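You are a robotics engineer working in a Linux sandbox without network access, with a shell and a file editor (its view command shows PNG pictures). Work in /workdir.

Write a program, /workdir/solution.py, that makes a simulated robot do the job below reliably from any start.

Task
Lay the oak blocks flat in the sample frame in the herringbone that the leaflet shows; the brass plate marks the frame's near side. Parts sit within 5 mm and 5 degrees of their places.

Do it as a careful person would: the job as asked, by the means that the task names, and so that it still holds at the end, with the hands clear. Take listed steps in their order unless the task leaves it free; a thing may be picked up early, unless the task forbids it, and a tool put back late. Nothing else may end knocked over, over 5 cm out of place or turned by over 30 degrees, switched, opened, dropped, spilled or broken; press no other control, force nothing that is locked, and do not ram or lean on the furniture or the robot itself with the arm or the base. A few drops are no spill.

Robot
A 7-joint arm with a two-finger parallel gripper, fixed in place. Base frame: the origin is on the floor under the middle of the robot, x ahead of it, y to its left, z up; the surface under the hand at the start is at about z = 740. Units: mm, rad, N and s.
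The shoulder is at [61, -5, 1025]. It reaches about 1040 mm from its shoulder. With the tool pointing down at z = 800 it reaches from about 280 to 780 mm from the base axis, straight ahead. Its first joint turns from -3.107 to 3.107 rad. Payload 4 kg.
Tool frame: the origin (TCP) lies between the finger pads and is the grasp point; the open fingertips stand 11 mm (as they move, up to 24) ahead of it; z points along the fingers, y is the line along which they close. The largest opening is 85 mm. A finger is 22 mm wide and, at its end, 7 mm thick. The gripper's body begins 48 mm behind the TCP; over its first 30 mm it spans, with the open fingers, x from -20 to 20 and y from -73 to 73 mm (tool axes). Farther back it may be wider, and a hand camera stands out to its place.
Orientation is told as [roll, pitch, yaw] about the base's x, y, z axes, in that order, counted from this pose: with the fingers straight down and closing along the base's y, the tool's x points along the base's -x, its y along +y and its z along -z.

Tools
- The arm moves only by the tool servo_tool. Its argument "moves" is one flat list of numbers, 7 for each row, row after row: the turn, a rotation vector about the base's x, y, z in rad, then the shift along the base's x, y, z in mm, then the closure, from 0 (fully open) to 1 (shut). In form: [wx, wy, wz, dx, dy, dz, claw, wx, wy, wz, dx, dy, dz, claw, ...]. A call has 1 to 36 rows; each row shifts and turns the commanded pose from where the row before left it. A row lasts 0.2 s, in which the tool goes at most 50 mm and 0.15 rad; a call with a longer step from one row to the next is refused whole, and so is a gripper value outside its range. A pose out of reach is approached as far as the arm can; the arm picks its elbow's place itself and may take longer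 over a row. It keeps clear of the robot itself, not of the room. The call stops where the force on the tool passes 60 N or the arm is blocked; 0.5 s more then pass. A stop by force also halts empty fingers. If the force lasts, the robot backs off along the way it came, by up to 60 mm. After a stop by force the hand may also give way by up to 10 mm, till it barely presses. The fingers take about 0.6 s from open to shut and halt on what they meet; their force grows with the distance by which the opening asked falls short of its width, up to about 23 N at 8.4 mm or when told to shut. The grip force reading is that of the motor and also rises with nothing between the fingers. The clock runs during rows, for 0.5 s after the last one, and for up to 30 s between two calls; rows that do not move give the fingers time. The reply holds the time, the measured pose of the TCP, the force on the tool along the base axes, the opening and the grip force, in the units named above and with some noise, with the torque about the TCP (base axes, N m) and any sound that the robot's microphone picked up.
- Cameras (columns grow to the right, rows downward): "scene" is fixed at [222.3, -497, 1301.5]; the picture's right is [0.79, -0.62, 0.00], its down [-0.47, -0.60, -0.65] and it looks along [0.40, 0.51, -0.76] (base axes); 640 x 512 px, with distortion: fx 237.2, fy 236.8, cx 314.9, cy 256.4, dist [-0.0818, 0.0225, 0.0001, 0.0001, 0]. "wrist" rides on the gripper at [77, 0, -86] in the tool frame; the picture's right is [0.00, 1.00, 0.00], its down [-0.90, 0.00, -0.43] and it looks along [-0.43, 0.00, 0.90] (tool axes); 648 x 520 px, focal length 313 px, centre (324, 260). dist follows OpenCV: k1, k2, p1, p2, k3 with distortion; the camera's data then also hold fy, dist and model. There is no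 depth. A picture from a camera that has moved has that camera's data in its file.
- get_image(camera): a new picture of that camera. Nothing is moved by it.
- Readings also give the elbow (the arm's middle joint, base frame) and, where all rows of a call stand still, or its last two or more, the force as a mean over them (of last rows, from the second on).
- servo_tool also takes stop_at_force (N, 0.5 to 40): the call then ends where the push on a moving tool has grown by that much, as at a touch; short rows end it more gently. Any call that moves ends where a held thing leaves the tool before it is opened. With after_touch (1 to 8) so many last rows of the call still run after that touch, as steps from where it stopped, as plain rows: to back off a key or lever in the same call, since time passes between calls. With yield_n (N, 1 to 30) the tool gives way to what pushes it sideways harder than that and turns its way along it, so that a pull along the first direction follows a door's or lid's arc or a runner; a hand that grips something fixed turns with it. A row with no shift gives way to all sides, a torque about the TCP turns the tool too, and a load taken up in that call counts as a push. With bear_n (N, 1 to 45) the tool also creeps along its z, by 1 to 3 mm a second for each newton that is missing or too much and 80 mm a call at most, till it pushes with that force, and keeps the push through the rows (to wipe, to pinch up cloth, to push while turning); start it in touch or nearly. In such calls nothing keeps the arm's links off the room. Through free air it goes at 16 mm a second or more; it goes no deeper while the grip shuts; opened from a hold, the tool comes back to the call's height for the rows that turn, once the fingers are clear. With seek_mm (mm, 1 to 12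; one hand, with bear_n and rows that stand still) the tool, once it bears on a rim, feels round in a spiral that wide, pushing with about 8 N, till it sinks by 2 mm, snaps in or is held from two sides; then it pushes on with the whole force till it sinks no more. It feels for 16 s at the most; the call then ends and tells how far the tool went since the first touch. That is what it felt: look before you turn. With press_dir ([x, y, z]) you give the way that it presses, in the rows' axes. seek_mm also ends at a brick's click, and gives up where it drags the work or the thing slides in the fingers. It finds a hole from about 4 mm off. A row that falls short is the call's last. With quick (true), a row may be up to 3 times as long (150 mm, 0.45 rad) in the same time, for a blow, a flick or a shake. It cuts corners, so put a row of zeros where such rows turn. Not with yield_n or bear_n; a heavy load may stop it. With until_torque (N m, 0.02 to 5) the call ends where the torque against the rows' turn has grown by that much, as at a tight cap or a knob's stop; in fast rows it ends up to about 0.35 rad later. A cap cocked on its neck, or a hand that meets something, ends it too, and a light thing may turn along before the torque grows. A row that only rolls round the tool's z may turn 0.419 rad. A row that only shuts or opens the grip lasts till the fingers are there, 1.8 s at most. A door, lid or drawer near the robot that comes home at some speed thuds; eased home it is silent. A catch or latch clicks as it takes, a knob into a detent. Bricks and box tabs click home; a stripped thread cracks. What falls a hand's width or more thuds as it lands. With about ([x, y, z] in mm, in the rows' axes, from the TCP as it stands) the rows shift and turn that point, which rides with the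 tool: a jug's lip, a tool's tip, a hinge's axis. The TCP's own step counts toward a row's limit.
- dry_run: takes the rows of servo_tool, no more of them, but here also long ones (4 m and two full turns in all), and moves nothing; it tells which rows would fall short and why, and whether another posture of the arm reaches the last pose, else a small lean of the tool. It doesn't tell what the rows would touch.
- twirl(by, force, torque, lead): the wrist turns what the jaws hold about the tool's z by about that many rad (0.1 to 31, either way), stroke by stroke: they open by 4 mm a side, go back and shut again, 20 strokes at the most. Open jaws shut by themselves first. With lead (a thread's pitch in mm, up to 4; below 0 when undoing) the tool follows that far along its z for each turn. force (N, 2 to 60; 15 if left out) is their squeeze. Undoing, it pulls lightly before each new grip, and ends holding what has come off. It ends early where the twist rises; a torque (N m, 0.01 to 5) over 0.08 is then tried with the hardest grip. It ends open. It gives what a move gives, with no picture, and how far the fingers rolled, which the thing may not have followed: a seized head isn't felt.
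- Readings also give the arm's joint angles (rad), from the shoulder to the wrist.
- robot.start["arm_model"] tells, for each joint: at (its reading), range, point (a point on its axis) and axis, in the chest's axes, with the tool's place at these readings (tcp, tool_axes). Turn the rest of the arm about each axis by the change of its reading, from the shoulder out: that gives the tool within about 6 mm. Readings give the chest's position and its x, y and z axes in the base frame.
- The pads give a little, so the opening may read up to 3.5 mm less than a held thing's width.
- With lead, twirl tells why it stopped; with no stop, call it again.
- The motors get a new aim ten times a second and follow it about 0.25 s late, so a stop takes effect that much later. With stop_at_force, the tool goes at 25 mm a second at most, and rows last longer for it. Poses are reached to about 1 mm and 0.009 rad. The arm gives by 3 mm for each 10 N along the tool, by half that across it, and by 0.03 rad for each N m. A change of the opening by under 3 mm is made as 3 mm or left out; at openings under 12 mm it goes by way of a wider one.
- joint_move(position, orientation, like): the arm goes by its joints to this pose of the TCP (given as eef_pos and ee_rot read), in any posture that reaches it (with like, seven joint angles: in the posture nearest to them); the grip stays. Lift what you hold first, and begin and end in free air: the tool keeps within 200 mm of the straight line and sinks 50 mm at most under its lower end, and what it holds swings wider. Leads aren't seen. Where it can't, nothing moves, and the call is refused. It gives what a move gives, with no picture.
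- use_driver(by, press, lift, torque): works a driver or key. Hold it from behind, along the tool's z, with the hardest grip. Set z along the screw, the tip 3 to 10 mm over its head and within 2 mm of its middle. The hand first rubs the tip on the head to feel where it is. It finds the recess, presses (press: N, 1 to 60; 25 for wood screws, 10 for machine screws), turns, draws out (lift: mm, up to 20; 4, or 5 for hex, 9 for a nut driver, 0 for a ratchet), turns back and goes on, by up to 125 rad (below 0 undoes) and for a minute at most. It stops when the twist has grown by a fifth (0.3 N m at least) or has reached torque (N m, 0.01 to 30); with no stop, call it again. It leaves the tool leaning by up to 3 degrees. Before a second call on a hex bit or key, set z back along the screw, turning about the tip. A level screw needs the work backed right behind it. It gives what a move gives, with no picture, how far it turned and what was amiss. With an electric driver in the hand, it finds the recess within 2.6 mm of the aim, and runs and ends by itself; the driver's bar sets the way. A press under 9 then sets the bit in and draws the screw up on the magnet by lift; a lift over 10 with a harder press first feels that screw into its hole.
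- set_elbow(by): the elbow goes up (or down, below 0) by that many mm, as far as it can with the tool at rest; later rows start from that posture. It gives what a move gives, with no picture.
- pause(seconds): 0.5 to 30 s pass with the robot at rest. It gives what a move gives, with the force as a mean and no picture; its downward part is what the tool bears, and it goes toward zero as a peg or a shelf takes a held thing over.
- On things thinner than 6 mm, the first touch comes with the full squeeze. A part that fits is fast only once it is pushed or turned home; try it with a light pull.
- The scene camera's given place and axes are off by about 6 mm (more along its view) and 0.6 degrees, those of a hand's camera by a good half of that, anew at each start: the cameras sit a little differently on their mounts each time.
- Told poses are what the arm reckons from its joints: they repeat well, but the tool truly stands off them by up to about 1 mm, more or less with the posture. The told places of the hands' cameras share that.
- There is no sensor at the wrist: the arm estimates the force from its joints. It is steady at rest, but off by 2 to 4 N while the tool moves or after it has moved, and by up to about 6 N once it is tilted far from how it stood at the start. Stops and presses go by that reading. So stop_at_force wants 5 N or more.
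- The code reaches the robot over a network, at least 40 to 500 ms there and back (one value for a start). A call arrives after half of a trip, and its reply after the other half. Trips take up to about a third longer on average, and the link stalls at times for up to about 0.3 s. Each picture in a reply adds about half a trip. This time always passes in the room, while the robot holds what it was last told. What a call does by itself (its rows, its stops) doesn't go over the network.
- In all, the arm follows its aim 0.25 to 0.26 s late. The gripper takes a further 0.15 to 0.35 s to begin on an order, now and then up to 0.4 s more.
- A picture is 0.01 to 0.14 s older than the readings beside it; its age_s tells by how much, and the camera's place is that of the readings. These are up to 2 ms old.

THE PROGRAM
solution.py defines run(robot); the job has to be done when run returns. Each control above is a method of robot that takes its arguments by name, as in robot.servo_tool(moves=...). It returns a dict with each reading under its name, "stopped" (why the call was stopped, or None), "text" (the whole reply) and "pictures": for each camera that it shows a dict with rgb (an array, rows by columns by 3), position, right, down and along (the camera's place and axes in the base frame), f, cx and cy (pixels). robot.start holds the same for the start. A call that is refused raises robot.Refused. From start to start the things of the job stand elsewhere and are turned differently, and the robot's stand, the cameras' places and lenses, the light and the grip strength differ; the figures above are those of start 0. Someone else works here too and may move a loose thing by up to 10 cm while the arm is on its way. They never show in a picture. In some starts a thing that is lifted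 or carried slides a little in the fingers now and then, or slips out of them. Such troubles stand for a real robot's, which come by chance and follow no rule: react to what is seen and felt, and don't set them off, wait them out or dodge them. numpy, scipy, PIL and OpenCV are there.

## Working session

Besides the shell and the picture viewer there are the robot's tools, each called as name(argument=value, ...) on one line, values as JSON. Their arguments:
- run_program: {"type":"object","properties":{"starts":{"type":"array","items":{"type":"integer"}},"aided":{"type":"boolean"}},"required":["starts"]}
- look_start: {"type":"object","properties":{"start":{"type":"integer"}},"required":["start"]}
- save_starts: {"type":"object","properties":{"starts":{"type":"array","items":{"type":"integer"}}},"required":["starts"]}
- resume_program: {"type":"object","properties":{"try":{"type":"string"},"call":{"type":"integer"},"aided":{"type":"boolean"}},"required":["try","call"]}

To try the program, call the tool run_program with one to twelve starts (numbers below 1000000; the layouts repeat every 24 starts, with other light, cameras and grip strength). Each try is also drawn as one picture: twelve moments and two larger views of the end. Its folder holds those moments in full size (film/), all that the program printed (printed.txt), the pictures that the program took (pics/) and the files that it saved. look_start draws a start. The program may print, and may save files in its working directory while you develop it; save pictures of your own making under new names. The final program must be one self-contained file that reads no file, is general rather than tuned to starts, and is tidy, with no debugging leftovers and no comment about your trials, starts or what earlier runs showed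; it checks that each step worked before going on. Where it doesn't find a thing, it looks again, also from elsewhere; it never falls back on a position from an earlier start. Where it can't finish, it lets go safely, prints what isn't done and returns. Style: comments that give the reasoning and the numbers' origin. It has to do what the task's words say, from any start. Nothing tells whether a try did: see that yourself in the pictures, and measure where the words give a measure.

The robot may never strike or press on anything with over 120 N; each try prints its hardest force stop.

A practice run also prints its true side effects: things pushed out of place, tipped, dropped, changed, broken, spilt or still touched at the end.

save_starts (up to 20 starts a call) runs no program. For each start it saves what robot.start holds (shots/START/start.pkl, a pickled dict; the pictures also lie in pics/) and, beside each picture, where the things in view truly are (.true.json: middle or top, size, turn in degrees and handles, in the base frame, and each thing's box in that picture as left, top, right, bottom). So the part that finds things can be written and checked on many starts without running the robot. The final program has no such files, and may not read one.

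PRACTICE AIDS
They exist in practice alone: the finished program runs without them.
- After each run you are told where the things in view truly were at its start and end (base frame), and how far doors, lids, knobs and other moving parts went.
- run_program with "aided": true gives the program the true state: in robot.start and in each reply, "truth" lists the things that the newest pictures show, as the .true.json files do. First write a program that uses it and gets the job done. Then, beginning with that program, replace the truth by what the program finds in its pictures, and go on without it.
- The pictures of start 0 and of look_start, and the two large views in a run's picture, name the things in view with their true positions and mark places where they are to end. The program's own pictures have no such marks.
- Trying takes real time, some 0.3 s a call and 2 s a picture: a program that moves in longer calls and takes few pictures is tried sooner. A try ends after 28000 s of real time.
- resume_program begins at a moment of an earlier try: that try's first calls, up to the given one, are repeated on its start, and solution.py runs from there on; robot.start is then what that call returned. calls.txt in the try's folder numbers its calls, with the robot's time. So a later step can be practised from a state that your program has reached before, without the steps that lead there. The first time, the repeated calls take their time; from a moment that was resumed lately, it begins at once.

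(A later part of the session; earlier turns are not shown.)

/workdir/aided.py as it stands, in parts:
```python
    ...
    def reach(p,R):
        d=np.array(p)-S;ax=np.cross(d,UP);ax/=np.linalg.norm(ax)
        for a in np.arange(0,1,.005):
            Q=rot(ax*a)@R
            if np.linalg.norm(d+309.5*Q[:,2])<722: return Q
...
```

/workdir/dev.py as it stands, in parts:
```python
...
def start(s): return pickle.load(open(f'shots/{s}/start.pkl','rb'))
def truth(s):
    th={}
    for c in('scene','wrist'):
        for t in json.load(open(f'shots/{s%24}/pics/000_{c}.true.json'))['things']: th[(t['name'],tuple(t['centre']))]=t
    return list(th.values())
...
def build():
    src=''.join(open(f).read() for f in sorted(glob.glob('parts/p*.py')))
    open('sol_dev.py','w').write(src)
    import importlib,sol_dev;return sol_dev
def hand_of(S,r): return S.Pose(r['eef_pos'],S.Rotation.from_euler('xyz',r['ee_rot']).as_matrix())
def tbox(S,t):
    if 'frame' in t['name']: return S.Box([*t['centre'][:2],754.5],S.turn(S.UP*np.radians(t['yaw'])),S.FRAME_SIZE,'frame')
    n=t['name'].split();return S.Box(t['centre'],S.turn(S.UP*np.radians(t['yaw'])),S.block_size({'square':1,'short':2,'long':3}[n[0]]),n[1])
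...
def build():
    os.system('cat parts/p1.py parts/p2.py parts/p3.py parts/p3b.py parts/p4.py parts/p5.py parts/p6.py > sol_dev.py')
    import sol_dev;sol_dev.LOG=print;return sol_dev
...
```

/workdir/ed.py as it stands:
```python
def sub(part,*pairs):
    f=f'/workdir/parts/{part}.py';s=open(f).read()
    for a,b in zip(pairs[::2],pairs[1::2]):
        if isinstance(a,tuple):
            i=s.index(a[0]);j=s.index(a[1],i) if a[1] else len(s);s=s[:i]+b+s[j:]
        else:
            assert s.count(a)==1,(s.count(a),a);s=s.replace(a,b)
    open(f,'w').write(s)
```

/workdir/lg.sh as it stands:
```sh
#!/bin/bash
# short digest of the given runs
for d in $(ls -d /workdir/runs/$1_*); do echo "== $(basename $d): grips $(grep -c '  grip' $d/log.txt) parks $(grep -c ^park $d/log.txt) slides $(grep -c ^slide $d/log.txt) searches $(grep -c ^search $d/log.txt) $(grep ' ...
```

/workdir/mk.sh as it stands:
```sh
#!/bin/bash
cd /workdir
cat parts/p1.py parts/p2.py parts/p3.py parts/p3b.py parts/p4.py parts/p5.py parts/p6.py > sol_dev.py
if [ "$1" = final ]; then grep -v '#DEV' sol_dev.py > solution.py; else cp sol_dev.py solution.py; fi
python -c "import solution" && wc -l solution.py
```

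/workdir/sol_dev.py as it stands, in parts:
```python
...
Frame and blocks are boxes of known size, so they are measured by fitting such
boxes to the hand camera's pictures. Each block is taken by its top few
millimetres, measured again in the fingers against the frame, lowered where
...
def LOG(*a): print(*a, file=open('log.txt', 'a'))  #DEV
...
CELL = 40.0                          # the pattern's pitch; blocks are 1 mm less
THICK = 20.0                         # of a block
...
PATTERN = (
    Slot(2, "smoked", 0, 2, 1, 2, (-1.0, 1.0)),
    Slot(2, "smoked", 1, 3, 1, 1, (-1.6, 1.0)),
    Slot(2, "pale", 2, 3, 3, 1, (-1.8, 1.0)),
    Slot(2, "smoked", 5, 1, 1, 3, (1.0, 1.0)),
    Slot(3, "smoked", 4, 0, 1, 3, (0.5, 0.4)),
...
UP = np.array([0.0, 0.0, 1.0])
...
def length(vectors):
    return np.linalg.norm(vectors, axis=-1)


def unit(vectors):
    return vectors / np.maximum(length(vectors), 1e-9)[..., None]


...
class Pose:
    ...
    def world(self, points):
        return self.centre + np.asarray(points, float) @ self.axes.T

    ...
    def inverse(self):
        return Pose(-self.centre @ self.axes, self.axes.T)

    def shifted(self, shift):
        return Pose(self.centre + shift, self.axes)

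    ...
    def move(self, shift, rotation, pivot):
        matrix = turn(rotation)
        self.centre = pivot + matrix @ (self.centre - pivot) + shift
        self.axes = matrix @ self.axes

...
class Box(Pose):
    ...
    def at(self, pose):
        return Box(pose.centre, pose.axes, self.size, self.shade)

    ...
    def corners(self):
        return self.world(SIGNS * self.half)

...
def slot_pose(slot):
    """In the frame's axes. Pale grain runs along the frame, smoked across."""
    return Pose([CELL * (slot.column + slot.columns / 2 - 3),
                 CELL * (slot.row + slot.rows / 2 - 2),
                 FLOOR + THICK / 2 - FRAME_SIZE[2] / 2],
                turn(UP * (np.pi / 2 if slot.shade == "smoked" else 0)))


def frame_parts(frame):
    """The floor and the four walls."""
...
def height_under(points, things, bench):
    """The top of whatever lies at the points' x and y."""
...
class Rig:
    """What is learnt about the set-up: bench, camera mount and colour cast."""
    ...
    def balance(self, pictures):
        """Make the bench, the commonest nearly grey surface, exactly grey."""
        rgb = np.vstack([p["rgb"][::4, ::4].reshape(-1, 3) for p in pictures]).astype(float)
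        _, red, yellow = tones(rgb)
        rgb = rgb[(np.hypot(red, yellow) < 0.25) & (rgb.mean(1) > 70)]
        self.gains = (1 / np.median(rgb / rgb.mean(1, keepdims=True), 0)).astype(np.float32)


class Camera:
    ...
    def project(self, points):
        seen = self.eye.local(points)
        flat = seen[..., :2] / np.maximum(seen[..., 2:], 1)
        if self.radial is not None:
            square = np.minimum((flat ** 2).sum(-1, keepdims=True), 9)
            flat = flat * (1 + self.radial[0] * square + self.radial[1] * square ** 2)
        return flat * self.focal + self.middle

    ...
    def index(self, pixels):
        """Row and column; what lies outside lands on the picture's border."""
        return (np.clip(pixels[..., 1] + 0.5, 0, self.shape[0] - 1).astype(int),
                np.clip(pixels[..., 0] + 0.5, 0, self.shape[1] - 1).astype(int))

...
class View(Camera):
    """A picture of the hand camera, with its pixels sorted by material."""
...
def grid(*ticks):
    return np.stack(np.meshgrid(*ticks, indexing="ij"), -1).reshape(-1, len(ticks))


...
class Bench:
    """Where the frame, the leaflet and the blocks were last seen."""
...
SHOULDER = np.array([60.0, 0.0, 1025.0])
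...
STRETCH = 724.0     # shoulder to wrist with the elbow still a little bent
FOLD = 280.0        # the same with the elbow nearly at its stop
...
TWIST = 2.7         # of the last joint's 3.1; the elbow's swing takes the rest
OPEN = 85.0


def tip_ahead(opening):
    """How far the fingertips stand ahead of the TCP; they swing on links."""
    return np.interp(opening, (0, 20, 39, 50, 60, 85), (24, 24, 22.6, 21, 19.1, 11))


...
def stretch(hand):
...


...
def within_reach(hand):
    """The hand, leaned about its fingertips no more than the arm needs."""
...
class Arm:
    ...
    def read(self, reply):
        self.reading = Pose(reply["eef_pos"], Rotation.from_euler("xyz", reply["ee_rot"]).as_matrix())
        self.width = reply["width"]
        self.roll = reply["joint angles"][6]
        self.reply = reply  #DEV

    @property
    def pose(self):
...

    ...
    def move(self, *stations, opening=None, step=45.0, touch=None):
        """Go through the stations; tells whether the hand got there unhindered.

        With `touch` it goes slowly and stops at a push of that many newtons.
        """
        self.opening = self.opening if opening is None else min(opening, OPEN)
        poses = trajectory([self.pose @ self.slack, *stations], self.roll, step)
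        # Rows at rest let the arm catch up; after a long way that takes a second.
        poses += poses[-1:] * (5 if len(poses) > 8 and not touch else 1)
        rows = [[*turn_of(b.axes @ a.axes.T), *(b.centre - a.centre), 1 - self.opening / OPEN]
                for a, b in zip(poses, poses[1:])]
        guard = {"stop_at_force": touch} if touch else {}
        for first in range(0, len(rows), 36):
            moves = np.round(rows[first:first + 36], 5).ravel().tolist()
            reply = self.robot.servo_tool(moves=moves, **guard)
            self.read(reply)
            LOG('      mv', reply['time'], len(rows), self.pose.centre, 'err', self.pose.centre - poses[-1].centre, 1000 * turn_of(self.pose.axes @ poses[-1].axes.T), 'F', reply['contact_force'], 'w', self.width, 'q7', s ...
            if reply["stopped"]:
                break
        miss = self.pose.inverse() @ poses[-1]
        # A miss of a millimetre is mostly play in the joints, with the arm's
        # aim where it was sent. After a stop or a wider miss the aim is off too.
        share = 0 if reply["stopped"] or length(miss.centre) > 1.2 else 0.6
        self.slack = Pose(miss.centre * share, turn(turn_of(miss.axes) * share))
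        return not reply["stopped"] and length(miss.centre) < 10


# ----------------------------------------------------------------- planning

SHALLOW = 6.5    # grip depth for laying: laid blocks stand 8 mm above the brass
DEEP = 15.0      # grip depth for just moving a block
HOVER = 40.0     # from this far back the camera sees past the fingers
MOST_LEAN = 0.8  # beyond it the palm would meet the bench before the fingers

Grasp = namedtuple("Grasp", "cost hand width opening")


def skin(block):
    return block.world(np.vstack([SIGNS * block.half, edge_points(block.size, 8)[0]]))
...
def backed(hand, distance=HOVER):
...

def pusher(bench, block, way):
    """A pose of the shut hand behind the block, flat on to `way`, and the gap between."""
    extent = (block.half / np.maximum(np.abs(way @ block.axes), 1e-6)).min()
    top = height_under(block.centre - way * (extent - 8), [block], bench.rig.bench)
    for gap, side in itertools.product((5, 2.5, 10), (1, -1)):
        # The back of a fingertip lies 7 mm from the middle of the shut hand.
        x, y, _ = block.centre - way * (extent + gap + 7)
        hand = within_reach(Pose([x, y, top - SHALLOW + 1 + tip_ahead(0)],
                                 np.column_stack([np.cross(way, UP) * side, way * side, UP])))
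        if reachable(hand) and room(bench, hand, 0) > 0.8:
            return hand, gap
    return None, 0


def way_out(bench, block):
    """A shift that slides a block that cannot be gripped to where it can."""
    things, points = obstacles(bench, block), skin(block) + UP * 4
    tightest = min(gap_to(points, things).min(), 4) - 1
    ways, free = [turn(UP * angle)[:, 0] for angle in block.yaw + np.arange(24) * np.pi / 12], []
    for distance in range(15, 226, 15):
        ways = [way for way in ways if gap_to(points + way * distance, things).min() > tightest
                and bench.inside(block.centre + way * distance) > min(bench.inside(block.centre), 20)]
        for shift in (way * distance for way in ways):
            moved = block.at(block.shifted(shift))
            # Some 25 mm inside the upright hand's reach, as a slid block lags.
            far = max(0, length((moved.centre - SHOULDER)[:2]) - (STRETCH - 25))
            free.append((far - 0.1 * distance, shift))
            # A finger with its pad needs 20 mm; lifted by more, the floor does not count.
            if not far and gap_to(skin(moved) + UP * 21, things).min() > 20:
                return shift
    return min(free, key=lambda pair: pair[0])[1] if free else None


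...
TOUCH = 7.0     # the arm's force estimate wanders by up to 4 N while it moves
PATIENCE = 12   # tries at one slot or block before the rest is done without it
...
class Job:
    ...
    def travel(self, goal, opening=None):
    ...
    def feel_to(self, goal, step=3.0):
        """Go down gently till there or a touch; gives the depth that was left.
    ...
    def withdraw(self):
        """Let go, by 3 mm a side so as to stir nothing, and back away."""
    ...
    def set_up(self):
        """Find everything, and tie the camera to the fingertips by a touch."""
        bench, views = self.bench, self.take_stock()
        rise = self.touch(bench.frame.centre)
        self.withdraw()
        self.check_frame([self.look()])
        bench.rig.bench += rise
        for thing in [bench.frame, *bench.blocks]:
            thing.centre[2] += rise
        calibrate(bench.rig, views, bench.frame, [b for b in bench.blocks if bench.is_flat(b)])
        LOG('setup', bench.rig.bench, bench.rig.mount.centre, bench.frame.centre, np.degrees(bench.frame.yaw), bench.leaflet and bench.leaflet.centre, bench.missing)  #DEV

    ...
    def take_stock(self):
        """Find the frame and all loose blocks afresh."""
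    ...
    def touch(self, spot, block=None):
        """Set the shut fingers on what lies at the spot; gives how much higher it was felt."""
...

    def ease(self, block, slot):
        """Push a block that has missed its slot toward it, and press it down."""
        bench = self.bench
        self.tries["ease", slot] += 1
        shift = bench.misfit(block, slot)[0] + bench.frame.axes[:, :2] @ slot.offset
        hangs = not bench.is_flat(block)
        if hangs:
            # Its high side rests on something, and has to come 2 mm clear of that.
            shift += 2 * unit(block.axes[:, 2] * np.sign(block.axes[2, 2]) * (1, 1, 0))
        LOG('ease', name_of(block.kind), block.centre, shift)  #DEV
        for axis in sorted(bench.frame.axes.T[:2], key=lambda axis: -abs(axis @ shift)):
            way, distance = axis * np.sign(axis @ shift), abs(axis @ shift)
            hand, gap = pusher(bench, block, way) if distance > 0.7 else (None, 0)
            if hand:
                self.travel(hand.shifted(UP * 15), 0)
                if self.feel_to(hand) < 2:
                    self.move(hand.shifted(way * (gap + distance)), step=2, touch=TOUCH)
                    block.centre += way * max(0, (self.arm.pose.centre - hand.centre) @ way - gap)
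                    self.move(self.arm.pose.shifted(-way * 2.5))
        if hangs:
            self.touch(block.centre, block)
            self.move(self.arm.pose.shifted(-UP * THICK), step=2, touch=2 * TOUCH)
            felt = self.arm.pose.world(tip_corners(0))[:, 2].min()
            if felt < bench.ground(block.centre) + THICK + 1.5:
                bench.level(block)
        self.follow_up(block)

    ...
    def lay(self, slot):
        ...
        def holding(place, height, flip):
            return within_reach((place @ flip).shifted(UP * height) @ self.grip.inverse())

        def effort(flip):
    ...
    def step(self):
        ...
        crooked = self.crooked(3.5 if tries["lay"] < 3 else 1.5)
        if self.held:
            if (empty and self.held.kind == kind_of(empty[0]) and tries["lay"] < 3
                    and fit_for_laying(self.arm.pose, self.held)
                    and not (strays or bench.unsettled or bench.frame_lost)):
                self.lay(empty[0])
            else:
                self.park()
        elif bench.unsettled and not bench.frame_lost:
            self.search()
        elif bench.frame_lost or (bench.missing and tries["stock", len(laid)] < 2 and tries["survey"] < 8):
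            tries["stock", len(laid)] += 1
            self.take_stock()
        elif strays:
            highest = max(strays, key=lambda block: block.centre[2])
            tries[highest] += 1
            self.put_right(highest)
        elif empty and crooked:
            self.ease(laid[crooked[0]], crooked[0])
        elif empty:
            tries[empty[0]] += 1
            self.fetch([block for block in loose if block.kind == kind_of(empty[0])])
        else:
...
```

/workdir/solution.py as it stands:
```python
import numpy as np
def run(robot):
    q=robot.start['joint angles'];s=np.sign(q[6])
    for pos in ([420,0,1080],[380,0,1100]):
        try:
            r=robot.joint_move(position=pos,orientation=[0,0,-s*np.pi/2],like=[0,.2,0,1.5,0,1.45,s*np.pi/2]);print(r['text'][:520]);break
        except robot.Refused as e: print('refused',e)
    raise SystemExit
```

run_program(starts=[33,1085,1087], aided=true)

```text
start 33: the program ran to its end; ended at 7 s after 1 calls; force stops 0; side effects: none; picture: runs/029_start33/film.png
truly, at the start (base frame, mm): sample frame middle [559.0, 100.0, 755.0], turned -90.0 degrees; short smoked oak block middle [318.0, -76.0, 750.0], turned -148.0 degrees; square smoked oak block middle [490.0, -175.0, 750.0], turned 155.0 degrees; long pale oak block middle [394.0, 122.0, 750.0], turned 85.0 degrees; long smoked oak block middle [613.0, 560.0, 750.0], turned 112.0 degrees; long pale oak block middle [785.0, -177.0, 750.0], turned 88.0 degrees; long smoked oak block middle [646.0, -207.0, 750.0], turned 92.0 degrees; long pale oak block middle [468.0, 357.0, 750.0], turned 81.0 degrees; short smoked oak block middle [690.0, 303.0, 750.0], turned 99.0 degrees; short pale oak block middle [406.0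, -64.0, 750.0], turned 84.0 degrees; square smoked oak block middle [723.0, 177.0, 750.0], turned 107.0 degrees; square pale oak block middle [540.0, 374.0, 750.0], turned -87.0 degrees
truly, at the end (base frame, mm): sample frame middle [559.0, 100.0, 755.0], turned -90.0 degrees; short smoked oak block middle [318.0, -76.0, 750.0], turned -148.0 degrees; square smoked oak block middle [490.0, -175.0, 750.0], turned 155.0 degrees; long pale oak block middle [394.0, 122.0, 750.0], turned 85.0 degrees; long smoked oak block middle [613.0, 560.0, 750.0], turned 112.0 degrees; long pale oak block middle [785.0, -177.0, 750.0], turned 88.0 degrees; long smoked oak block middle [646.0, -207.0, 750.0], turned 92.0 degrees; long pale oak block middle [468.0, 357.0, 750.0], turned 81.0 degrees; short smoked oak block middle [690.0, 303.0, 750.0], turned 99.0 degrees; short pale oak block middle [406.0, -64.0, 750.0], turned 84.0 degrees; square smoked oak block middle [723.0, 177.0, 750.0], turned 107.0 degrees; square pale oak block middle [540.0, 374.0, 750.0], turned -87.0 degrees
time: 6.5
eef_pos: [420.0, 0.1, 1079.9]
ee_rot: [-0.003, 0.002, -1.571]
contact_force: [-0.3, 1.6, 1.5]
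torque: [-0.31, -0.03, 0.0]
width: 85.3
grasp_force: 0.1
joint angles: [0.014, 0.12, 0.021, 1.62, -0.003, 1.405, 1.578]
elbow: [110.9, -4.9, 1441.8]
chest position: [-0.0, -0.1, 1024.6]
chest axes: [[1.0, 0.0, 0.0], [0.0, 1.0, 0.0], [0.0, 0.0, 1.0]]

start 1085: the program ran to its end; ended at 7 s after 1 calls; force stops 0; side effects: none; picture: runs/029_start1085/film.png
truly, at the start (base frame, mm): sample frame middle [649.0, 118.0, 755.0], turned -80.0 degrees; short smoked oak block middle [388.0, -121.0, 750.0], turned -33.0 degrees; square smoked oak block middle [474.0, 82.0, 750.0], turned 90.0 degrees; long pale oak block middle [528.0, 499.0, 750.0], turned 58.0 degrees; long smoked oak block middle [548.0, 356.0, 750.0], turned 41.0 degrees; long pale oak block middle [692.0, -261.0, 750.0], turned -25.0 degrees; long smoked oak block middle [588.0, -120.0, 750.0], turned 123.0 degrees; long pale oak block middle [372.0, 129.0, 750.0], turned -126.0 degrees; short smoked oak block middle [671.0, 393.0, 750.0], turned -75.0 degrees; short pale oak block middle [774.0, -99.0, 750.0], turned -95.0 degrees; square smoked oak block middle [395.0, -238.0, 750.0], turned -61.0 degrees; square pale oak block middle [876.0, 330.0, 750.0], turned -32.0 degrees
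truly, at the end (base frame, mm): sample frame middle [649.0, 118.0, 755.0], turned -80.0 degrees; short smoked oak block middle [388.0, -121.0, 750.0], turned -33.0 degrees; square smoked oak block middle [474.0, 82.0, 750.0], turned 90.0 degrees; long pale oak block middle [528.0, 499.0, 750.0], turned 58.0 degrees; long smoked oak block middle [548.0, 356.0, 750.0], turned 41.0 degrees; long pale oak block middle [692.0, -261.0, 750.0], turned -25.0 degrees; long smoked oak block middle [588.0, -120.0, 750.0], turned 123.0 degrees; long pale oak block middle [372.0, 129.0, 750.0], turned -126.0 degrees; short smoked oak block middle [671.0, 393.0, 750.0], turned -75.0 degrees; short pale oak block middle [774.0, -99.0, 750.0], turned -95.0 degrees; square smoked oak block middle [395.0, -238.0, 750.0], turned -61.0 degrees; square pale oak block middle [876.0, 330.0, 750.0], turned -32.0 degrees
time: 6.5
eef_pos: [420.2, 0.1, 1079.8]
ee_rot: [0.0, 0.0, 1.572]
contact_force: [-1.9, 1.8, 0.5]
torque: [-0.29, -0.33, 0.03]
width: 85.1
grasp_force: 0.0
joint angles: [-0.119, 0.124, -0.133, 1.618, 0.016, 1.401, -1.585]
elbow: [109.9, -10.9, 1441.9]
chest position: [0.1, 0.1, 1024.9]
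chest axes: [[1.0, 0.0, 0.0], [0.0, 1.0, 0.0], [0.0, 0.0, 1.0]]

start 1087: the program ran to its end; ended at 7 s after 1 calls; force stops 0; side effects: none; picture: runs/029_start1087/film.png
truly, at the start (base frame, mm): sample frame middle [491.0, 12.0, 755.0], turned 150.0 degrees; short smoked oak block middle [607.0, -375.0, 750.0], turned -102.0 degrees; square smoked oak block middle [515.0, -418.0, 750.0], turned 8.0 degrees; long pale oak block middle [609.0, 394.0, 750.0], turned 179.0 degrees; long smoked oak block middle [671.0, 296.0, 750.0], turned 55.0 degrees; long pale oak block middle [454.0, -278.0, 750.0], turned 105.0 degrees; long smoked oak block middle [597.0, -173.0, 750.0], turned 1.0 degrees; long pale oak block middle [447.0, 271.0, 750.0], turned 120.0 degrees; short smoked oak block middle [783.0, -44.0, 750.0], turned -50.0 degrees; short pale oak block middle [728.0, -147.0, 750.0], turned 14.0 degrees; square smoked oak block middle [578.0, -271.0, 750.0], turned 3.0 degrees; square pale oak block middle [735.0, 181.0, 750.0], turned -110.0 degrees
truly, at the end (base frame, mm): sample frame middle [491.0, 12.0, 755.0], turned 150.0 degrees; short smoked oak block middle [607.0, -375.0, 750.0], turned -102.0 degrees; square smoked oak block middle [515.0, -418.0, 750.0], turned 8.0 degrees; long pale oak block middle [609.0, 394.0, 750.0], turned 179.0 degrees; long smoked oak block middle [671.0, 296.0, 750.0], turned 55.0 degrees; long pale oak block middle [454.0, -278.0, 750.0], turned 105.0 degrees; long smoked oak block middle [597.0, -173.0, 750.0], turned 1.0 degrees; long pale oak block middle [447.0, 271.0, 750.0], turned 120.0 degrees; short smoked oak block middle [783.0, -44.0, 750.0], turned -50.0 degrees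; short pale oak block middle [728.0, -147.0, 750.0], turned 14.0 degrees; square smoked oak block middle [578.0, -271.0, 750.0], turned 3.0 degrees; square pale oak block middle [735.0, 181.0, 750.0], turned -110.0 degrees
time: 6.4
eef_pos: [420.1, -0.1, 1080.0]
ee_rot: [0.004, -0.002, -1.569]
contact_force: [-0.5, 0.4, 1.3]
torque: [0.02, 0.05, 0.08]
width: 85.2
grasp_force: 0.1
joint angles: [0.009, 0.117, 0.012, 1.623, 0.0, 1.398, 1.576]
elbow: [109.0, -5.0, 1442.9]
chest position: [0.1, 0.1, 1024.8]
chest axes: [[1.0, 0.0, 0.0], [0.0, 1.0, 0.0], [0.0, 0.0, 1.0]]
```

```bash
cd /workdir && ./mk.sh && for s in 29 32 33; do grep -B4 "frame does not show" runs/021_start$s/log.txt | grep -E "mv|lay" | cut -c1-70; done; cat > t.py <<'EOF'
from dev import *
import os
S=build()
for s in range(24):
    f=[tbox(S,t) for t in truth(s) if 'frame' in t['name']][0]
    R=[S.length(((f@S.slot_pose(sl)).centre-S.SHOULDER)[:2]) for sl in S.PATTERN]
    print(s,f.centre[:2],round(np.degrees(f.yaw)),round(min(R)),round(max(R)),end=' | ')
print()
rows=[]
for s in sorted(map(int,os.listdir('shots'))):
    r=start(s);p=r['pictures']['wrist'];rig=S.Rig();rig.balance([p]);v=S.View(rig,p,hand_of(S,r),85)
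    out={'pale':[],'smoked':[],'brass':[]}
    for t in truth(s):
        if 'block' in t['name']:
            b=tbox(S,t);P=b.world(S.grid(np.linspace(-1,1,15)*(b.half[0]-13),np.linspace(-6,6,5),[10]))
            i=v.index(v.project(P))
            if v.clear[i].all(): out[b.shade].append(v.share[b.shade][i].mean())
    rows.append((s,min(out['pale']+[1]),min(out['smoked']+[1]),*rig.gains,np.median(p['rgb'])))
A=np.array(rows)
print(A[np.argsort(A[:,1])[:6]]);print(A[np.argsort(A[:,2])[:8]])
for k in range(3,7): o=np.argsort(A[:,k]);print(k,A[o[:3]][:,(0,k)].ravel(),A[o[-3:]][:,(0,k)].ravel())
EOF
python t.py
```

```text
1886 solution.py
      mv 59.5 3 [648.47 118.63 792.78] err [-0.21 -0.31 -3.2 ] [-0.21 
      mv 60.5 2 [648.37 118.62 818.29] err [ 0.02 -0.02  0.5 ] [0.59 7
      mv 56.0 3 [501.25  28.52 793.4 ] err [-0.37  0.28 -3.6 ] [0.01 0
      mv 57.5 2 [501.45  27.72 818.99] err [ 0.25 -0.83  0.59] [ 4.69 
lay Slot(step=2, shade='smoked', column=0, row=2, columns=1, rows=2, o
      mv 78.1 24 [600.56 199.83 822.45] err [-0.58  0.3  -0.2 ] [ 0.96
0 [591. -71.] -89 470 598 | 1 [469. -53.] -38 313 510 | 2 [424.  -9.] 17 257 479 | 3 [612.  47.] -89 496 620 | 4 [675.  96.] -89 557 692 | 5 [649. 118.] -80 542 665 | 6 [622.  44.] -92 501 632 | 7 [491.  12.] 150 337 531 | 8 [503.  29.] 179 343 542 | 9 [559. 100.] -90 439 581 | 10 [506. 186.] -2 386 583 | 11 [559. -50.] -90 440 563 | 12 [499.  -1.] 2 340 544 | 13 [495.  28.] 13 332 546 | 14 [496. 150.] -87 384 537 | 15 [559.  50.] -90 442 570 | 16 [565.  59.] -89 449 577 | 17 [585.  43.] -93 463 596 | 18 [509. 104.] 1 373 563 | 19 [402.  72.] 162 255 449 | 20 [615.  46.] -98 484 630 | 21 [466. -11.] -26 309 506 | 22 [608.  58.] -87 493 617 | 23 [721. -30.] 90 601 729 | 
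[[1051.      0.8     1.      1.08    0.99    0.94  131.  ]
 [  33.      0.92    1.      1.02    0.97    1.02  126.  ]
 [1074.      0.96    1.      1.      0.99    1.01  157.  ]
 [1011.      0.97    0.95    1.      0.99    1.    146.  ]
 [1000.      0.97    1.      1.08    0.99    0.94  111.  ]
 [1082.      0.98    0.99    1.05    0.99    0.97  127.  ]]
[[   9.      1.      0.39    1.01    0.99    1.01  137.  ]
 [1080.      1.      0.78    1.      0.99    1.01  148.  ]
 [1045.      1.      0.87    1.01    0.99    1.    150.  ]
 [1011.      0.97    0.95    1.      0.99    1.    146.  ]
 [1029.      1.      0.96    1.03    0.98    0.99  122.  ]
 [1036.      1.      0.97    1.01    0.99    1.    116.  ]
 [1053.      1.      0.98    1.02    0.98    1.    141.  ]
 [1095.      1.      0.99    1.06    0.98    0.97  117.  ]]
3 [1038.      0.94 1044.      0.94 1046.      0.95] [   8.      1.1  1092.      1.11 1001.      1.11]
4 [1061.      0.97 1060.      0.97   33.      0.97] [   4.      1.   1006.      1.   1078.      1.01]
5 [   8.      0.92 1001.      0.92 1012.      0.93] [1046.      1.07 1038.      1.09 1044.      1.1 ]
6 [   4.   92. 1061.   94.   19.   96.] [1074.  157. 1075.  157. 1093.  159.]
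```

```bash
cd /workdir && cat > t.py <<'EOF'
from ed import sub
sub('p4',
'''        self.roll = reply["joint angles"][6]
''',
'''        self.roll = reply["joint angles"][6]
        # In the plain posture joints 1, 3 and 5 stay far from their ends at 3.05.
        self.wound = np.abs(reply["joint angles"][:5:2]).max() > 2
''',
"""'q7', self.roll, (reply""", """'q', np.array(reply['joint angles']), (reply""",
'''        return not reply["stopped"] and length(miss.centre) < 10
''',
'''        return not reply["stopped"] and length(miss.centre) < 10

    def unwind(self):
        """Take up the plain posture, elbow up, for which all reach is reckoned.

        The shoulder may stand turned over, with its first joint near its end.
        With the hand at HOME the upper arm is upright, so the shoulder can go
        round while the hand stays nearly at rest, high above the bench.
        """
        self.move(within_reach(self.pose.shifted(UP * (HOME - self.pose.centre))))
        roll = float(np.copysign(np.pi / 2, self.roll))
        self.read(self.robot.joint_move(position=HOME.tolist(), orientation=[0, 0, -roll],
                                        like=[*HOME_JOINTS, roll]))
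''',
'''OPEN = 85.0
''',
'''OPEN = 85.0
HOME = np.array([420.0, 0.0, 1080.0])
HOME_JOINTS = (0, 0.12, 0, 1.62, 0, 1.4)   # the first six, with the fingers straight down
''')
sub('p5',
'''def way_out(bench, block):''',
'''def overreach(bench):
    """How far the empty slots lie beyond (below 0: short of) an upright hand's reach."""
    spans = [stretch(backed(bench.frame @ slot_pose(slot), THICK / 2 - SHALLOW + tip_ahead(CELL)))
             for slot in set(PATTERN) - set(bench.laid)]
    return max((span - np.clip(span, FOLD, STRETCH) for span in spans), key=abs, default=0)


def way_out(bench, block):''',
('def pusher(','    for gap, side in'),
'''def pusher(bench, thing, way):
    """A pose of the shut hand behind the thing, flat on to `way`, and the gap between."""
    extent = (thing.half / np.maximum(np.abs(way @ thing.axes), 1e-6)).min()
    top = height_under(thing.centre - way * (extent - 8), [thing], bench.rig.bench)
''',
'x, y, _ = block.centre - way * (extent + gap + 7)','x, y, _ = thing.centre - way * (extent + gap + 7)')
sub('p6',
('''    def ease(self, block, slot):''','''        """Push a block that has missed'''),
'''    def push(self, thing, shift, force=TOUCH):
        """Push a thing from behind with the shut fingers; gives the shift that was made."""
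        way = unit(shift)
        hand, gap = pusher(self.bench, thing, way)
        if not hand:
            return 0 * way
        self.travel(within_reach(hand.shifted(UP * 15)), 0)
        if self.feel_to(hand) > 2:
            return 0 * way
        self.move(within_reach(hand.shifted(way * gap + shift)), step=2, touch=force)
        made = max(0, (self.arm.pose.centre - hand.centre) @ way - gap)
        self.move(self.arm.pose.shifted(-way * 2.5))
        return made * way

    def bring_frame_back(self):
        """Slide a frame that someone has put out of reach back, by under 5 cm."""
        bench, frame = self.bench, self.bench.frame
        self.tries["frame"] += 1
        shift = unit((SHOULDER - frame.centre) * (1, 1, 0)) * np.clip(overreach(bench), -44, 44)
        LOG('bring back', frame.centre, overreach(bench))  #DEV
        walls = sorted(frame_parts(frame)[1:], key=lambda wall: wall.centre @ shift)
        shift = unit(walls[-1].centre - frame.centre) * length(shift)
        # Drawn by its leading wall it keeps straight; else it is pushed by the other.
        bench.frame_lost = True
        for wall in (walls[-1], walls[0]):
            if self.push(wall, shift, 3 * TOUCH).any():
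                break
        self.withdraw()

    def ease(self, block, slot):
''',
('''            way, distance = axis * np.sign''','''        if hangs:
            self.touch('''),
'''            if abs(axis @ shift) > 0.7:
                block.centre += self.push(block, axis * (axis @ shift))
''',
'''            return within_reach((place @ flip).shifted(UP * height) @ self.grip.inverse())
''',
'''            hand = within_reach((place @ flip).shifted(UP * height) @ self.grip.inverse())
            # Where the hand has to lean, the height is that of the lowest corner.
            lowest = block.at(hand @ self.grip).corners[:, 2].min()
            return hand.shifted(UP * (place.centre[2] - THICK / 2 + height - lowest))
''',
'''        elif bench.unsettled and not bench.frame_lost:
''',
'''        elif self.arm.wound and tries["unwind"] < PATIENCE:
            tries["unwind"] += 1
            self.arm.unwind()
        elif bench.unsettled and not bench.frame_lost:
''',
'''        elif strays:
''',
'''        # A lean of 0.06 rad, with which a block still goes in, makes up for 20 mm.
        elif abs(overreach(bench)) > 20 + 15 * tries["frame"]:
            self.bring_frame_back()
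        elif strays:
''',
'''        bench, views = self.bench, self.take_stock()
''',
'''        if self.tries["unwind"] < 1 + self.arm.wound:
            self.tries["unwind"] += 1
            self.arm.unwind()
        bench, views = self.bench, self.take_stock()
''')
EOF
python t.py && ./mk.sh && cat > harness2.py <<'EOF'

_run = run
def run(robot):
    if 'truth' in robot.start:
        step, state = Job.step, []
        def bad_step(self):
            b = self.bench; R = length((b.frame.centre - SHOULDER)[:2])
            if not state and not self.held and len(b.laid) >= (3 if 590 < R < 610 else 0):
                state.append(1)
                shift = unit((b.frame.centre - SHOULDER) * (1, 1, 0)) * (70 if R > 640 else 95 if R > 500 else -40)
                walls = sorted(frame_parts(b.frame)[1:], key=lambda wall: wall.centre @ shift)
                shift = unit(walls[-1].centre - b.frame.centre) * length(shift)
                LOG('SABOTAGE push frame', shift)
                for w in (walls[-1], walls[0]):
                    if self.push(w, shift, 25).any(): break
                self.withdraw()
            return step(self)
        Job.step = bad_step
    _run(robot)
EOF
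cat harness2.py >> solution.py; cat > t.py <<'EOF'
from dev import *
S=build()
for s in (2,19,4,23,5):
    W=S.Bench();W.frame=[tbox(S,t) for t in truth(s) if 'frame' in t['name']][0];print(s,S.overreach(W),[t['centre'] for t in truth(s) if 'leaf' in t['name']])
print([(s,s%24) for s in (1011,1025,1047,1053,1057,1071,1085,1087,1051,1080,1045,1038,1044,1001,1061,1093,1092)])
EOF
python t.py
```

```text
1944 solution.py
2 -11.602915308210129 []
19 -13.289858728786271 []
4 0.0 []
23 9.55034980734581 []
5 0.0 []
[(1011, 3), (1025, 17), (1047, 15), (1053, 21), (1057, 1), (1071, 15), (1085, 5), (1087, 7), (1051, 19), (1080, 0), (1045, 13), (1038, 6), (1044, 12), (1001, 17), (1061, 5), (1093, 13), (1092, 12)]
```

run_program(starts=[4,1085,23,19], aided=true)

```text
start 4: the program ran to its end; ended at 926 s after 433 calls; force stops 0; side effects: none; picture: runs/030_start4/film.png
truly, at the start (base frame, mm): sample frame middle [675.0, 96.0, 755.0], turned -89.0 degrees; short smoked oak block middle [398.0, -206.0, 750.0], turned -19.0 degrees; square smoked oak block middle [632.0, -317.0, 750.0], turned 169.0 degrees; long pale oak block middle [452.0, 456.0, 750.0], turned -61.0 degrees; long smoked oak block middle [500.0, 204.0, 750.0], turned 74.0 degrees; long pale oak block middle [579.0, -186.0, 750.0], turned -30.0 degrees; long smoked oak block middle [558.0, -95.0, 750.0], turned -6.0 degrees; long pale oak block middle [698.0, 403.0, 750.0], turned 179.0 degrees; short smoked oak block middle [686.0, 301.0, 750.0], turned 59.0 degrees; short pale oak block middle [730.0, -171.0, 750.0], turned 109.0 degrees; square smoked oak block middle [822.0, -172.0, 750.0], turned 102.0 degrees; square pale oak block middle [823.0, 185.0, 750.0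], turned -48.0 degrees
truly, at the end (base frame, mm): sample frame middle [735.0, 112.0, 755.0], turned -89.0 degrees; short smoked oak block middle [698.0, 90.0, 768.0], turned 2.0 degrees; square smoked oak block middle [795.0, 174.0, 768.0], turned -179.0 degrees; long pale oak block middle [757.0, 133.0, 768.0], turned -89.0 degrees; long smoked oak block middle [717.0, 51.0, 768.0], turned 1.0 degrees; long pale oak block middle [797.0, 95.0, 768.0], turned -89.0 degrees; long smoked oak block middle [759.0, 12.0, 768.0], turned 2.0 degrees; long pale oak block middle [715.0, 171.0, 768.0], turned 91.0 degrees; short smoked oak block middle [774.0, 213.0, 768.0], turned 1.0 degrees; short pale oak block middle [675.0, 189.0, 768.0], turned 91.0 degrees; square smoked oak block middle [677.0, 129.0, 768.0], turned -179.0 degrees; square pale oak block middle [859.0, 63.0, 750.0], turned -55.0 degrees; leaflet middle [986.0, 57.0, 873.0], turned -94.0 degrees
10 of 11 blocks lie in their places.

start 1085: the program ran to its end; ended at 919 s after 416 calls; force stops 0; side effects: none; picture: runs/030_start1085/film.png
truly, at the start (base frame, mm): sample frame middle [649.0, 118.0, 755.0], turned -80.0 degrees; short smoked oak block middle [388.0, -121.0, 750.0], turned -33.0 degrees; square smoked oak block middle [474.0, 82.0, 750.0], turned 90.0 degrees; long pale oak block middle [528.0, 499.0, 750.0], turned 58.0 degrees; long smoked oak block middle [548.0, 356.0, 750.0], turned 41.0 degrees; long pale oak block middle [692.0, -261.0, 750.0], turned -25.0 degrees; long smoked oak block middle [588.0, -120.0, 750.0], turned 123.0 degrees; long pale oak block middle [372.0, 129.0, 750.0], turned -126.0 degrees; short smoked oak block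 middle [671.0, 393.0, 750.0], turned -75.0 degrees; short pale oak block middle [774.0, -99.0, 750.0], turned -95.0 degrees; square smoked oak block middle [395.0, -238.0, 750.0], turned -61.0 degrees; square pale oak block middle [876.0, 330.0, 750.0], turned -32.0 degrees
truly, at the end (base frame, mm): sample frame middle [731.0, 181.0, 755.0], turned -81.0 degrees; short smoked oak block middle [697.0, 154.0, 768.0], turned 9.0 degrees; square smoked oak block middle [782.0, 251.0, 768.0], turned 9.0 degrees; long pale oak block middle [749.0, 204.0, 768.0], turned -81.0 degrees; long smoked oak block middle [768.0, 85.0, 768.0], turned 9.0 degrees; long pale oak block middle [704.0, 236.0, 768.0], turned -81.0 degrees; long smoked oak block middle [722.0, 118.0, 768.0], turned -171.0 degrees; long pale oak block middle [794.0, 172.0, 768.0], turned 99.0 degrees; short smoked oak block middle [756.0, 286.0, 768.0], turned -171.0 degrees; short pale oak block middle [661.0, 250.0, 768.0], turned -80.0 degrees; square smoked oak block middle [670.0, 190.0, 768.0], turned 9.0 degrees; square pale oak block middle [688.0, 73.0, 768.0], turned -81.0 degrees; leaflet middle [953.0, 49.0, 873.0], turned -95.0 degrees
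11 of 11 blocks lie in their places.

start 23: the program ran to its end; ended at 1561 s after 813 calls; force stops 0; side effects: none; picture: runs/030_start23/film.png
truly, at the start (base frame, mm): sample frame middle [721.0, -30.0, 755.0], turned 90.0 degrees; short smoked oak block middle [519.0, 11.0, 750.0], turned 38.0 degrees; square smoked oak block middle [669.0, -284.0, 750.0], turned -147.0 degrees; long pale oak block middle [552.0, 328.0, 750.0], turned 11.0 degrees; long smoked oak block middle [766.0, 204.0, 750.0], turned -97.0 degrees; long pale oak block middle [782.0, -229.0, 750.0], turned 166.0 degrees; long smoked oak block middle [532.0, -136.0, 750.0], turned -105.0 degrees; long pale oak block middle [733.0, 449.0, 750.0], turned -100.0 degrees; short smoked oak block middle [561.0, 214.0, 750.0], turned 154.0 degrees; short pale oak block middle [521.0, -277.0, 750.0], turned -126.0 degrees; square smoked oak block middle [516.0, -367.0, 750.0], turned -95.0 degrees; square pale oak block middle [672.0, 181.0, 750.0], turned 178.0 degrees
truly, at the end (base frame, mm): sample frame middle [741.0, -30.0, 755.0], turned 90.0 degrees; short smoked oak block middle [780.0, -10.0, 768.0], turned -1.0 degrees; square smoked oak block middle [679.0, -91.0, 768.0], turned 180.0 degrees; long pale oak block middle [680.0, -11.0, 768.0], turned -90.0 degrees; long smoked oak block middle [760.0, 30.0, 768.0], turned 179.0 degrees; long pale oak block middle [719.0, -50.0, 768.0], turned 90.0 degrees; long smoked oak block middle [720.0, 71.0, 768.0], turned 0.0 degrees; long pale oak block middle [758.0, -89.0, 768.0], turned -90.0 degrees; short smoked oak block middle [561.0, 214.0, 750.0], turned 154.0 degrees; short pale oak block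 middle [800.0, -110.0, 768.0], turned -90.0 degrees; square smoked oak block middle [800.0, -50.0, 768.0], turned 0.0 degrees; square pale oak block middle [802.0, 69.0, 768.0], turned 90.0 degrees; leaflet middle [1032.0, 163.0, 873.0], turned -94.0 degrees
10 of 11 blocks lie in their places.

start 19: the program ran to its end; ended at 573 s after 310 calls; force stops 0; side effects: none; picture: runs/030_start19/film.png
truly, at the start (base frame, mm): sample frame middle [402.0, 72.0, 755.0], turned 162.0 degrees; short smoked oak block middle [559.0, -150.0, 750.0], turned 119.0 degrees; square smoked oak block middle [344.0, -113.0, 750.0], turned -150.0 degrees; long pale oak block middle [602.0, 446.0, 750.0], turned 18.0 degrees; long smoked oak block middle [522.0, 339.0, 750.0], turned -1.0 degrees; long pale oak block middle [547.0, -248.0, 750.0], turned 15.0 degrees; long smoked oak block middle [658.0, 50.0, 750.0], turned 74.0 degrees; long pale oak block middle [450.0, 267.0, 750.0], turned -169.0 degrees; short smoked oak block middle [442.0, 430.0, 750.0], turned -179.0 degrees; short pale oak block middle [688.0, -141.0, 750.0], turned 178.0 degrees; square smoked oak block middle [636.0, -67.0, 750.0], turned -95.0 degrees; square pale oak block middle [614.0, 162.0, 750.0], turned -14.0 degrees
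truly, at the end (base frame, mm): sample frame middle [401.0, 72.0, 755.0], turned 162.0 degrees; short smoked oak block middle [484.0, 2.0, 768.0], turned 72.0 degrees; square smoked oak block middle [440.0, -5.0, 768.0], turned -108.0 degrees; long pale oak block middle [463.0, 72.0, 768.0], turned -17.0 degrees; long smoked oak block middle [350.0, 109.0, 768.0], turned 72.0 degrees; long pale oak block middle [414.0, 45.0, 768.0], turned -18.0 degrees; long smoked oak block middle [299.0, 83.0, 768.0], turned 72.0 degrees; long pale oak block middle [365.0, 20.0, 768.0], turned 162.0 degrees; short smoked oak block middle [394.0, 116.0, 768.0], turned -108.0 degrees; short pale oak block middle [494.0, 104.0, 768.0], turned 162.0 degrees; square smoked oak block middle [437.0, 122.0, 768.0], turned -108.0 degrees; square pale oak block middle [324.0, 159.0, 768.0], turned -19.0 degrees
11 of 11 blocks lie in their places.
```

```bash
cd /workdir && ./lg.sh 030; for s in 4 1085 23 19; do echo == $s; grep -E "^(SAB|bring|slide|ease|stock|park|take|lay|MISHAP)" runs/030_start$s/log.txt | sed -E 's/Slot\(step=., shade=(.*), columns.*/\1/' | cut -c1-72 | uniq -c > /tmp/l$s; grep -E "SAB|bring" /tmp/l$s; done; tail -32 /tmp/l4; echo; grep -n "short smoked\|column=3" /tmp/l23 | head -20
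```

```text
== 030_start1085: grips 17 parks 2 slides 1 searches 2       look 123 cpu 126
 2 has slipped out of the fingers; 2 the frame does not show where it was;
== 030_start19: grips 13 parks 1 slides 0 searches 2       look 89 cpu 86
 1 has slipped out of the fingers; 1 is not in the fingers as meant; 1 the frame does not show where it was;
== 030_start23: grips 25 parks 15 slides 0 searches 1       look 185 cpu 117
 36 has met something on its way in; 1 the frame does not show where it was;
== 030_start4: grips 12 parks 2 slides 13 searches 0       look 119 cpu 93
 2 the frame does not show where it was;
== 4
      1 SABOTAGE push frame [94.97  2.4   0.  ]
== 1085
      1 SABOTAGE push frame [69.04 11.56  0.  ]
      1 bring back [742.21 181.5  753.8 ] 53.390381931794195
      1 bring back [737.46 181.21 753.8 ] 48.7531057698435
== 23
      1 SABOTAGE push frame [70.   -0.31  0.  ]
      1 bring back [746.02 -29.   754.93] 33.36305830840183
== 19
      1 SABOTAGE push frame [-38.05  12.34   0.  ]
      1 bring back [371.1   82.34 754.36] -37.131329206451596
      1 MISHAP the frame does not show where it was
      1 park [ 601.02 -179.29  775.69]
      1 stock Counter()
      1 take long smoked block [557.56 -95.02 749.17] cost 0 tilt 0.0
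      1 lay 'smoked', column=5, row=1
      1 take long smoked block [ 600.46 -180.05  749.17] cost 2 tilt 0.0
      1 lay 'smoked', column=4, row=0
      1 take long pale block [451.89 455.49 749.17] cost 10 tilt 0.0
      1 lay 'pale', column=1, row=2
      1 take short smoked block [ 398.09 -207.19  749.17] cost 1 tilt 0.0
      1 lay 'smoked', column=3, row=0
      1 take long pale block [697.73 402.11 749.17] cost 26 tilt 0.15
      1 lay 'pale', column=0, row=1
      1 take square smoked block [ 821.79 -172.4   749.17] cost 190 tilt 0.25
      1 park [ 674.35 -261.27  769.17]
      1 take square smoked block [ 680.04 -260.38  749.17] cost 3 tilt 0.0
      1 lay 'smoked', column=2, row=0
      1 take short pale block [ 729.89 -171.65  749.17] cost 5 tilt 0.0
      1 lay 'pale', column=0, row=0
      1 slide square pale block [855.6  184.47 749.17] [   7.77 -104.71    0.  ]
      1 slide square pale block [860.8   79.26 749.17] [-2.22 29.92  0.  ]
      1 slide square pale block [857.51 108.47 749.17] [  3.48 -44.87   0.  ]
      1 slide square pale block [861.18  64.2  749.17] [-3.73 44.84  0.  ]
      1 slide square pale block [857.62 108.02 749.17] [  4.01 -44.82   0.  ]
      1 slide square pale block [861.5   64.04 749.17] [ -2.64 -14.77   0.  ]
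      1 slide square pale block [859.13  49.8  749.17] [-1.1  14.96  0.  ]
      1 slide square pale block [858.75  63.65 749.17] [  2.34 -29.91   0.  ]
      1 slide square pale block [859.4   35.17 749.17] [-1.27 14.95  0.  ]
      1 slide square pale block [859.12  48.98 749.17] [-1.28 14.95  0.  ]
      1 slide square pale block [858.74  64.32 749.17] [-1.36 14.94  0.  ]
      1 slide square pale block [858.38  78.28 749.17] [  3.1  -29.84   0.  ]
      1 slide square pale block [860.39  49.49 749.17] [-1.33 14.94  0.  ]

3:      1 take short smoked block [519.    11.41 750.43] cost 3 tilt 0.0
11:      1 take short smoked block [539.91  -0.62 750.43] cost 0 tilt 0.0
19:      1 take short smoked block [539.58   1.27 750.43] cost 0 tilt 0.0
27:      1 take short smoked block [539.99   0.22 750.43] cost 0 tilt 0.0
35:      1 take short smoked block [540.77   0.33 750.43] cost 0 tilt 0.0
43:      1 take short smoked block [540.84  -0.01 750.43] cost 0 tilt 0.0
51:      1 take short smoked block [540.69   0.37 750.43] cost 0 tilt 0.0
59:      1 take short smoked block [541.06  -0.59 750.43] cost 0 tilt 0.0
67:      1 take short smoked block [539.54   0.09 750.43] cost 0 tilt 0.0
75:      1 take short smoked block [540.66  -0.27 750.43] cost 0 tilt 0.0
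83:      1 take short smoked block [540.71   0.55 750.43] cost 0 tilt 0.0
91:      1 take short smoked block [540.17   0.94 750.43] cost 0 tilt 0.0
99:      1 take short smoked block [540.85   0.2  750.43] cost 0 tilt 0.0
118:      1 take short smoked block [540.34   0.63 750.43] cost 0 tilt 0.0
119:      1 lay 'smoked', column=3, row=0
```

```bash
cd /workdir && for s in 1085 23 19; do echo == $s; grep -A9 "^bring" runs/030_start$s/log.txt | sed -E 's/\] \[[^]]*\] F/] F/; s/ q \[[^]]*\]//' | cut -c1-170 | head -9; done; grep -A7 "^SAB" runs/030_start4/log.txt | sed -E 's/\] \[[^]]*\] F/] F/; s/ q \[[^]]*\]//' | cut -c1-170; echo; n=$(grep -n "met something" runs/030_start23/log.txt | head -1 | cut -d: -f1); sed -n "$((n-14)),$((n))p" runs/030_start23/log.txt | sed -E 's/ q \[[^]]*\]//'| cut -c1-190
```

```text
== 1085
bring back [742.21 181.5  753.8 ] 53.390381931794195
      mv 242.8 5 [674.33 169.67 802.12] err [-0.26 -0.9   0.32] F [0.5, 0.7, 0.4] w 0.0 
      mv 244.9 7 [675.13 170.87 787.23] err [0.53 0.3  0.42] F [0.5, 1.6, 1.3] w 0.0 
      mv 250.9 26 [627.33 163.37 786.63] err [ 1.11  0.62 -0.18] F [0.3, -1.4, 2.0] w 0.0 
      mv 252.1 2 [629.73 163.77 786.93] err [-0.07  0.    0.3 ] F [1.1, -1.6, 1.8] w 0.0 
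      mv 253.4 3 [630.43 164.17 802.42] err [0.68 0.34 0.5 ] F [0.3, -0.3, -0.1] w 0.0 
      mv 254.6 2 [630.03 164.07 827.62] err [-0.39 -0.2   0.2 ] F [1.8, 0.1, 1.1] w 70.0 
stock Counter()
      mv 258.2 13 [ 539.7   200.14 1079.22] err [-0.3   0.14 -0.08] F [-0.2, -1.2, 0.9] w 84.8 
== 23
bring back [746.02 -29.   754.93] 33.36305830840183
      mv 931.5 32 [677.79 -29.61 802.3 ] err [ 0.27 -1.28 -0.63] F [0.5, 0.6, 1.1] w 0.0 
      mv 933.6 6 [676.99 -28.41 787.7 ] err [-0.53 -0.08 -0.23] F [1.0, 0.8, 1.1] w 0.0 
      mv 938.6 21 [643.49 -27.71 793.1 ] err [4.33 0.25 5.17] F [4.3, -0.3, 5.0] w 0.0 
      mv 939.9 2 [643.59 -27.71 793.1 ] err [-2.4   0.02 -0.  ] F [-0.6, 0.0, 6.5] w 0.0 
      mv 941.3 3 [641.29 -27.51 802.7 ] err [-2.16  0.2  -5.4 ] F [0.2, -0.8, -0.5] w 0.0 
      mv 942.7 2 [641.09 -27.71 828.2 ] err [-0.17 -0.25  0.5 ] F [0.2, 0.8, 0.2] w 70.4 
stock Counter()
      mv 946.9 15 [ 600.19  200.59 1080.21] err [ 0.19  0.59 -0.22] F [-0.7, 0.2, -0.4] w 85.1 
== 19
bring back [371.1   82.34 754.36] -37.131329206451596
      mv 158.8 28 [474.52  50.81 802.84] err [0.16 1.79 0.48] F [-0.4, 0.7, -1.8] w 0.0 
      mv 160.8 7 [474.32  48.51 787.33] err [-0.04 -0.51 -0.03] F [0.6, 0.4, -0.1] w 0.0 
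      mv 166.0 23 [509.72  37.11 787.83] err [-4.74  1.03  0.47] F [-9.5, 2.9, 4.9] w 0.0 
      mv 166.9 2 [509.62  37.21 787.83] err [ 2.28 -0.67 -0.  ] F [-5.8, 1.6, 3.3] w 0.0 
      mv 168.1 3 [511.62  36.01 802.43] err [ 1.87 -1.2  -0.4 ] F [2.4, -0.2, -1.1] w 0.0 
      mv 169.1 2 [512.02  36.81 827.04] err [ 0.35  0.74 -0.4 ] F [-1.1, -0.9, -0.1] w 70.0 
stock Counter()
      mv 172.9 15 [ 599.03 -200.04 1080.26] err [-0.97 -0.04  0.4 ] F [0.0, -0.6, 0.3] w 84.8 
SABOTAGE push frame [94.97  2.4   0.  ]
      mv 213.6 30 [537.47 104.33 801.27] err [-1.99  0.49 -0.4 ] F [-0.1, -1.1, -0.3] w 0.0 
      mv 215.4 6 [539.86 103.73 786.57] err [ 0.4  -0.11 -0.1 ] F [-1.2, -1.9, 0.3] w 0.0 
      mv 223.2 51 [606.16 107.03 787.38] err [-33.27   0.66   0.7 ] F [-13.2, -2.8, 6.1] w 0.0 
      mv 226.8 51 [633.96 109.33 787.28] err [-5.47  2.96  0.6 ] F [-12.9, -2.4, 5.1] w 0.0 
      mv 227.8 2 [633.96 109.33 787.28] err [ 2.5   0.06 -0.  ] F [-9.1, -2.0, 3.7] w 0.0 
      mv 229.0 3 [637.37 108.53 801.37] err [ 3.2  -0.84 -0.9 ] F [0.1, -0.6, -1.5] w 0.0 
      mv 230.0 2 [637.47 108.83 826.37] err [-0.01  0.24 -0.  ] F [-1.0, -1.5, 0.1] w 70.5 

   measure short smoked block [519.28  10.23 750.43] -141.4 0.0 [0.87 0.   1.  ] 135
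   grip [  0.38   0.81 -26.23] 0.0 0.2
lay Slot(step=2, shade='smoked', column=0, row=2, columns=1, rows=2, offset=(-1.0, 1.0))
      mv 111.4 17 [ 681.73 -128.67  823.36] err [ 0.57 -0.41 -0.31] [-7.07  0.07  2.58] F [-0.4, -0.2, 0.3] w 39.0 
      look 12 cpu 21
   frame [0.   0.37 0.  ] -0.23 0.66
   held [  0.35   0.64 -26.23] 0.9 0.4 1.0
   seat [ -1. -10.] [10.  1.] entry [-1.  1.] passage [ 1.5 -1.5]
      mv 113.5 3 [ 679.49 -128.66  818.04] err [-0.2   0.25  0.37] [ 0.46  1.28 -0.89] F [-0.1, -0.3, -0.2] w 39.0 
      mv 115.3 5 [ 680.19 -128.96  808.44] err [ 0.5  -0.05 -0.23] [ 0.46  1.28 -0.89] F [0.0, -1.0, 1.4] w 39.0 
      mv 116.8 3 [ 682.19 -126.06  807.54] err [-0.02  0.37 -0.13] [ 0.46  1.28 -0.89] F [1.1, -0.4, 0.9] w 39.0 
      mv 118.5 5 [ 682.49 -126.06  805.84] err [0.28 0.37 9.17] [ 0.46  1.28 -0.89] F [-0.4, -0.2, 0.6] w 39.0 stopped in row 4: the force on the tool chang
      mv 119.8 2 [ 682.69 -126.06  805.73] err [0.29 0.12 2.89] [-2.08  2.04 -0.05] F [-1.4, 0.0, 4.9] w 39.0 
      mv 121.6 5 [ 682.39 -127.06  820.44] err [ 0.18 -0.63 -3.23] [ 0.46  1.28 -0.89] F [0.3, 0.5, 0.1] w 39.0 
MISHAP the block has met something on its way in
```

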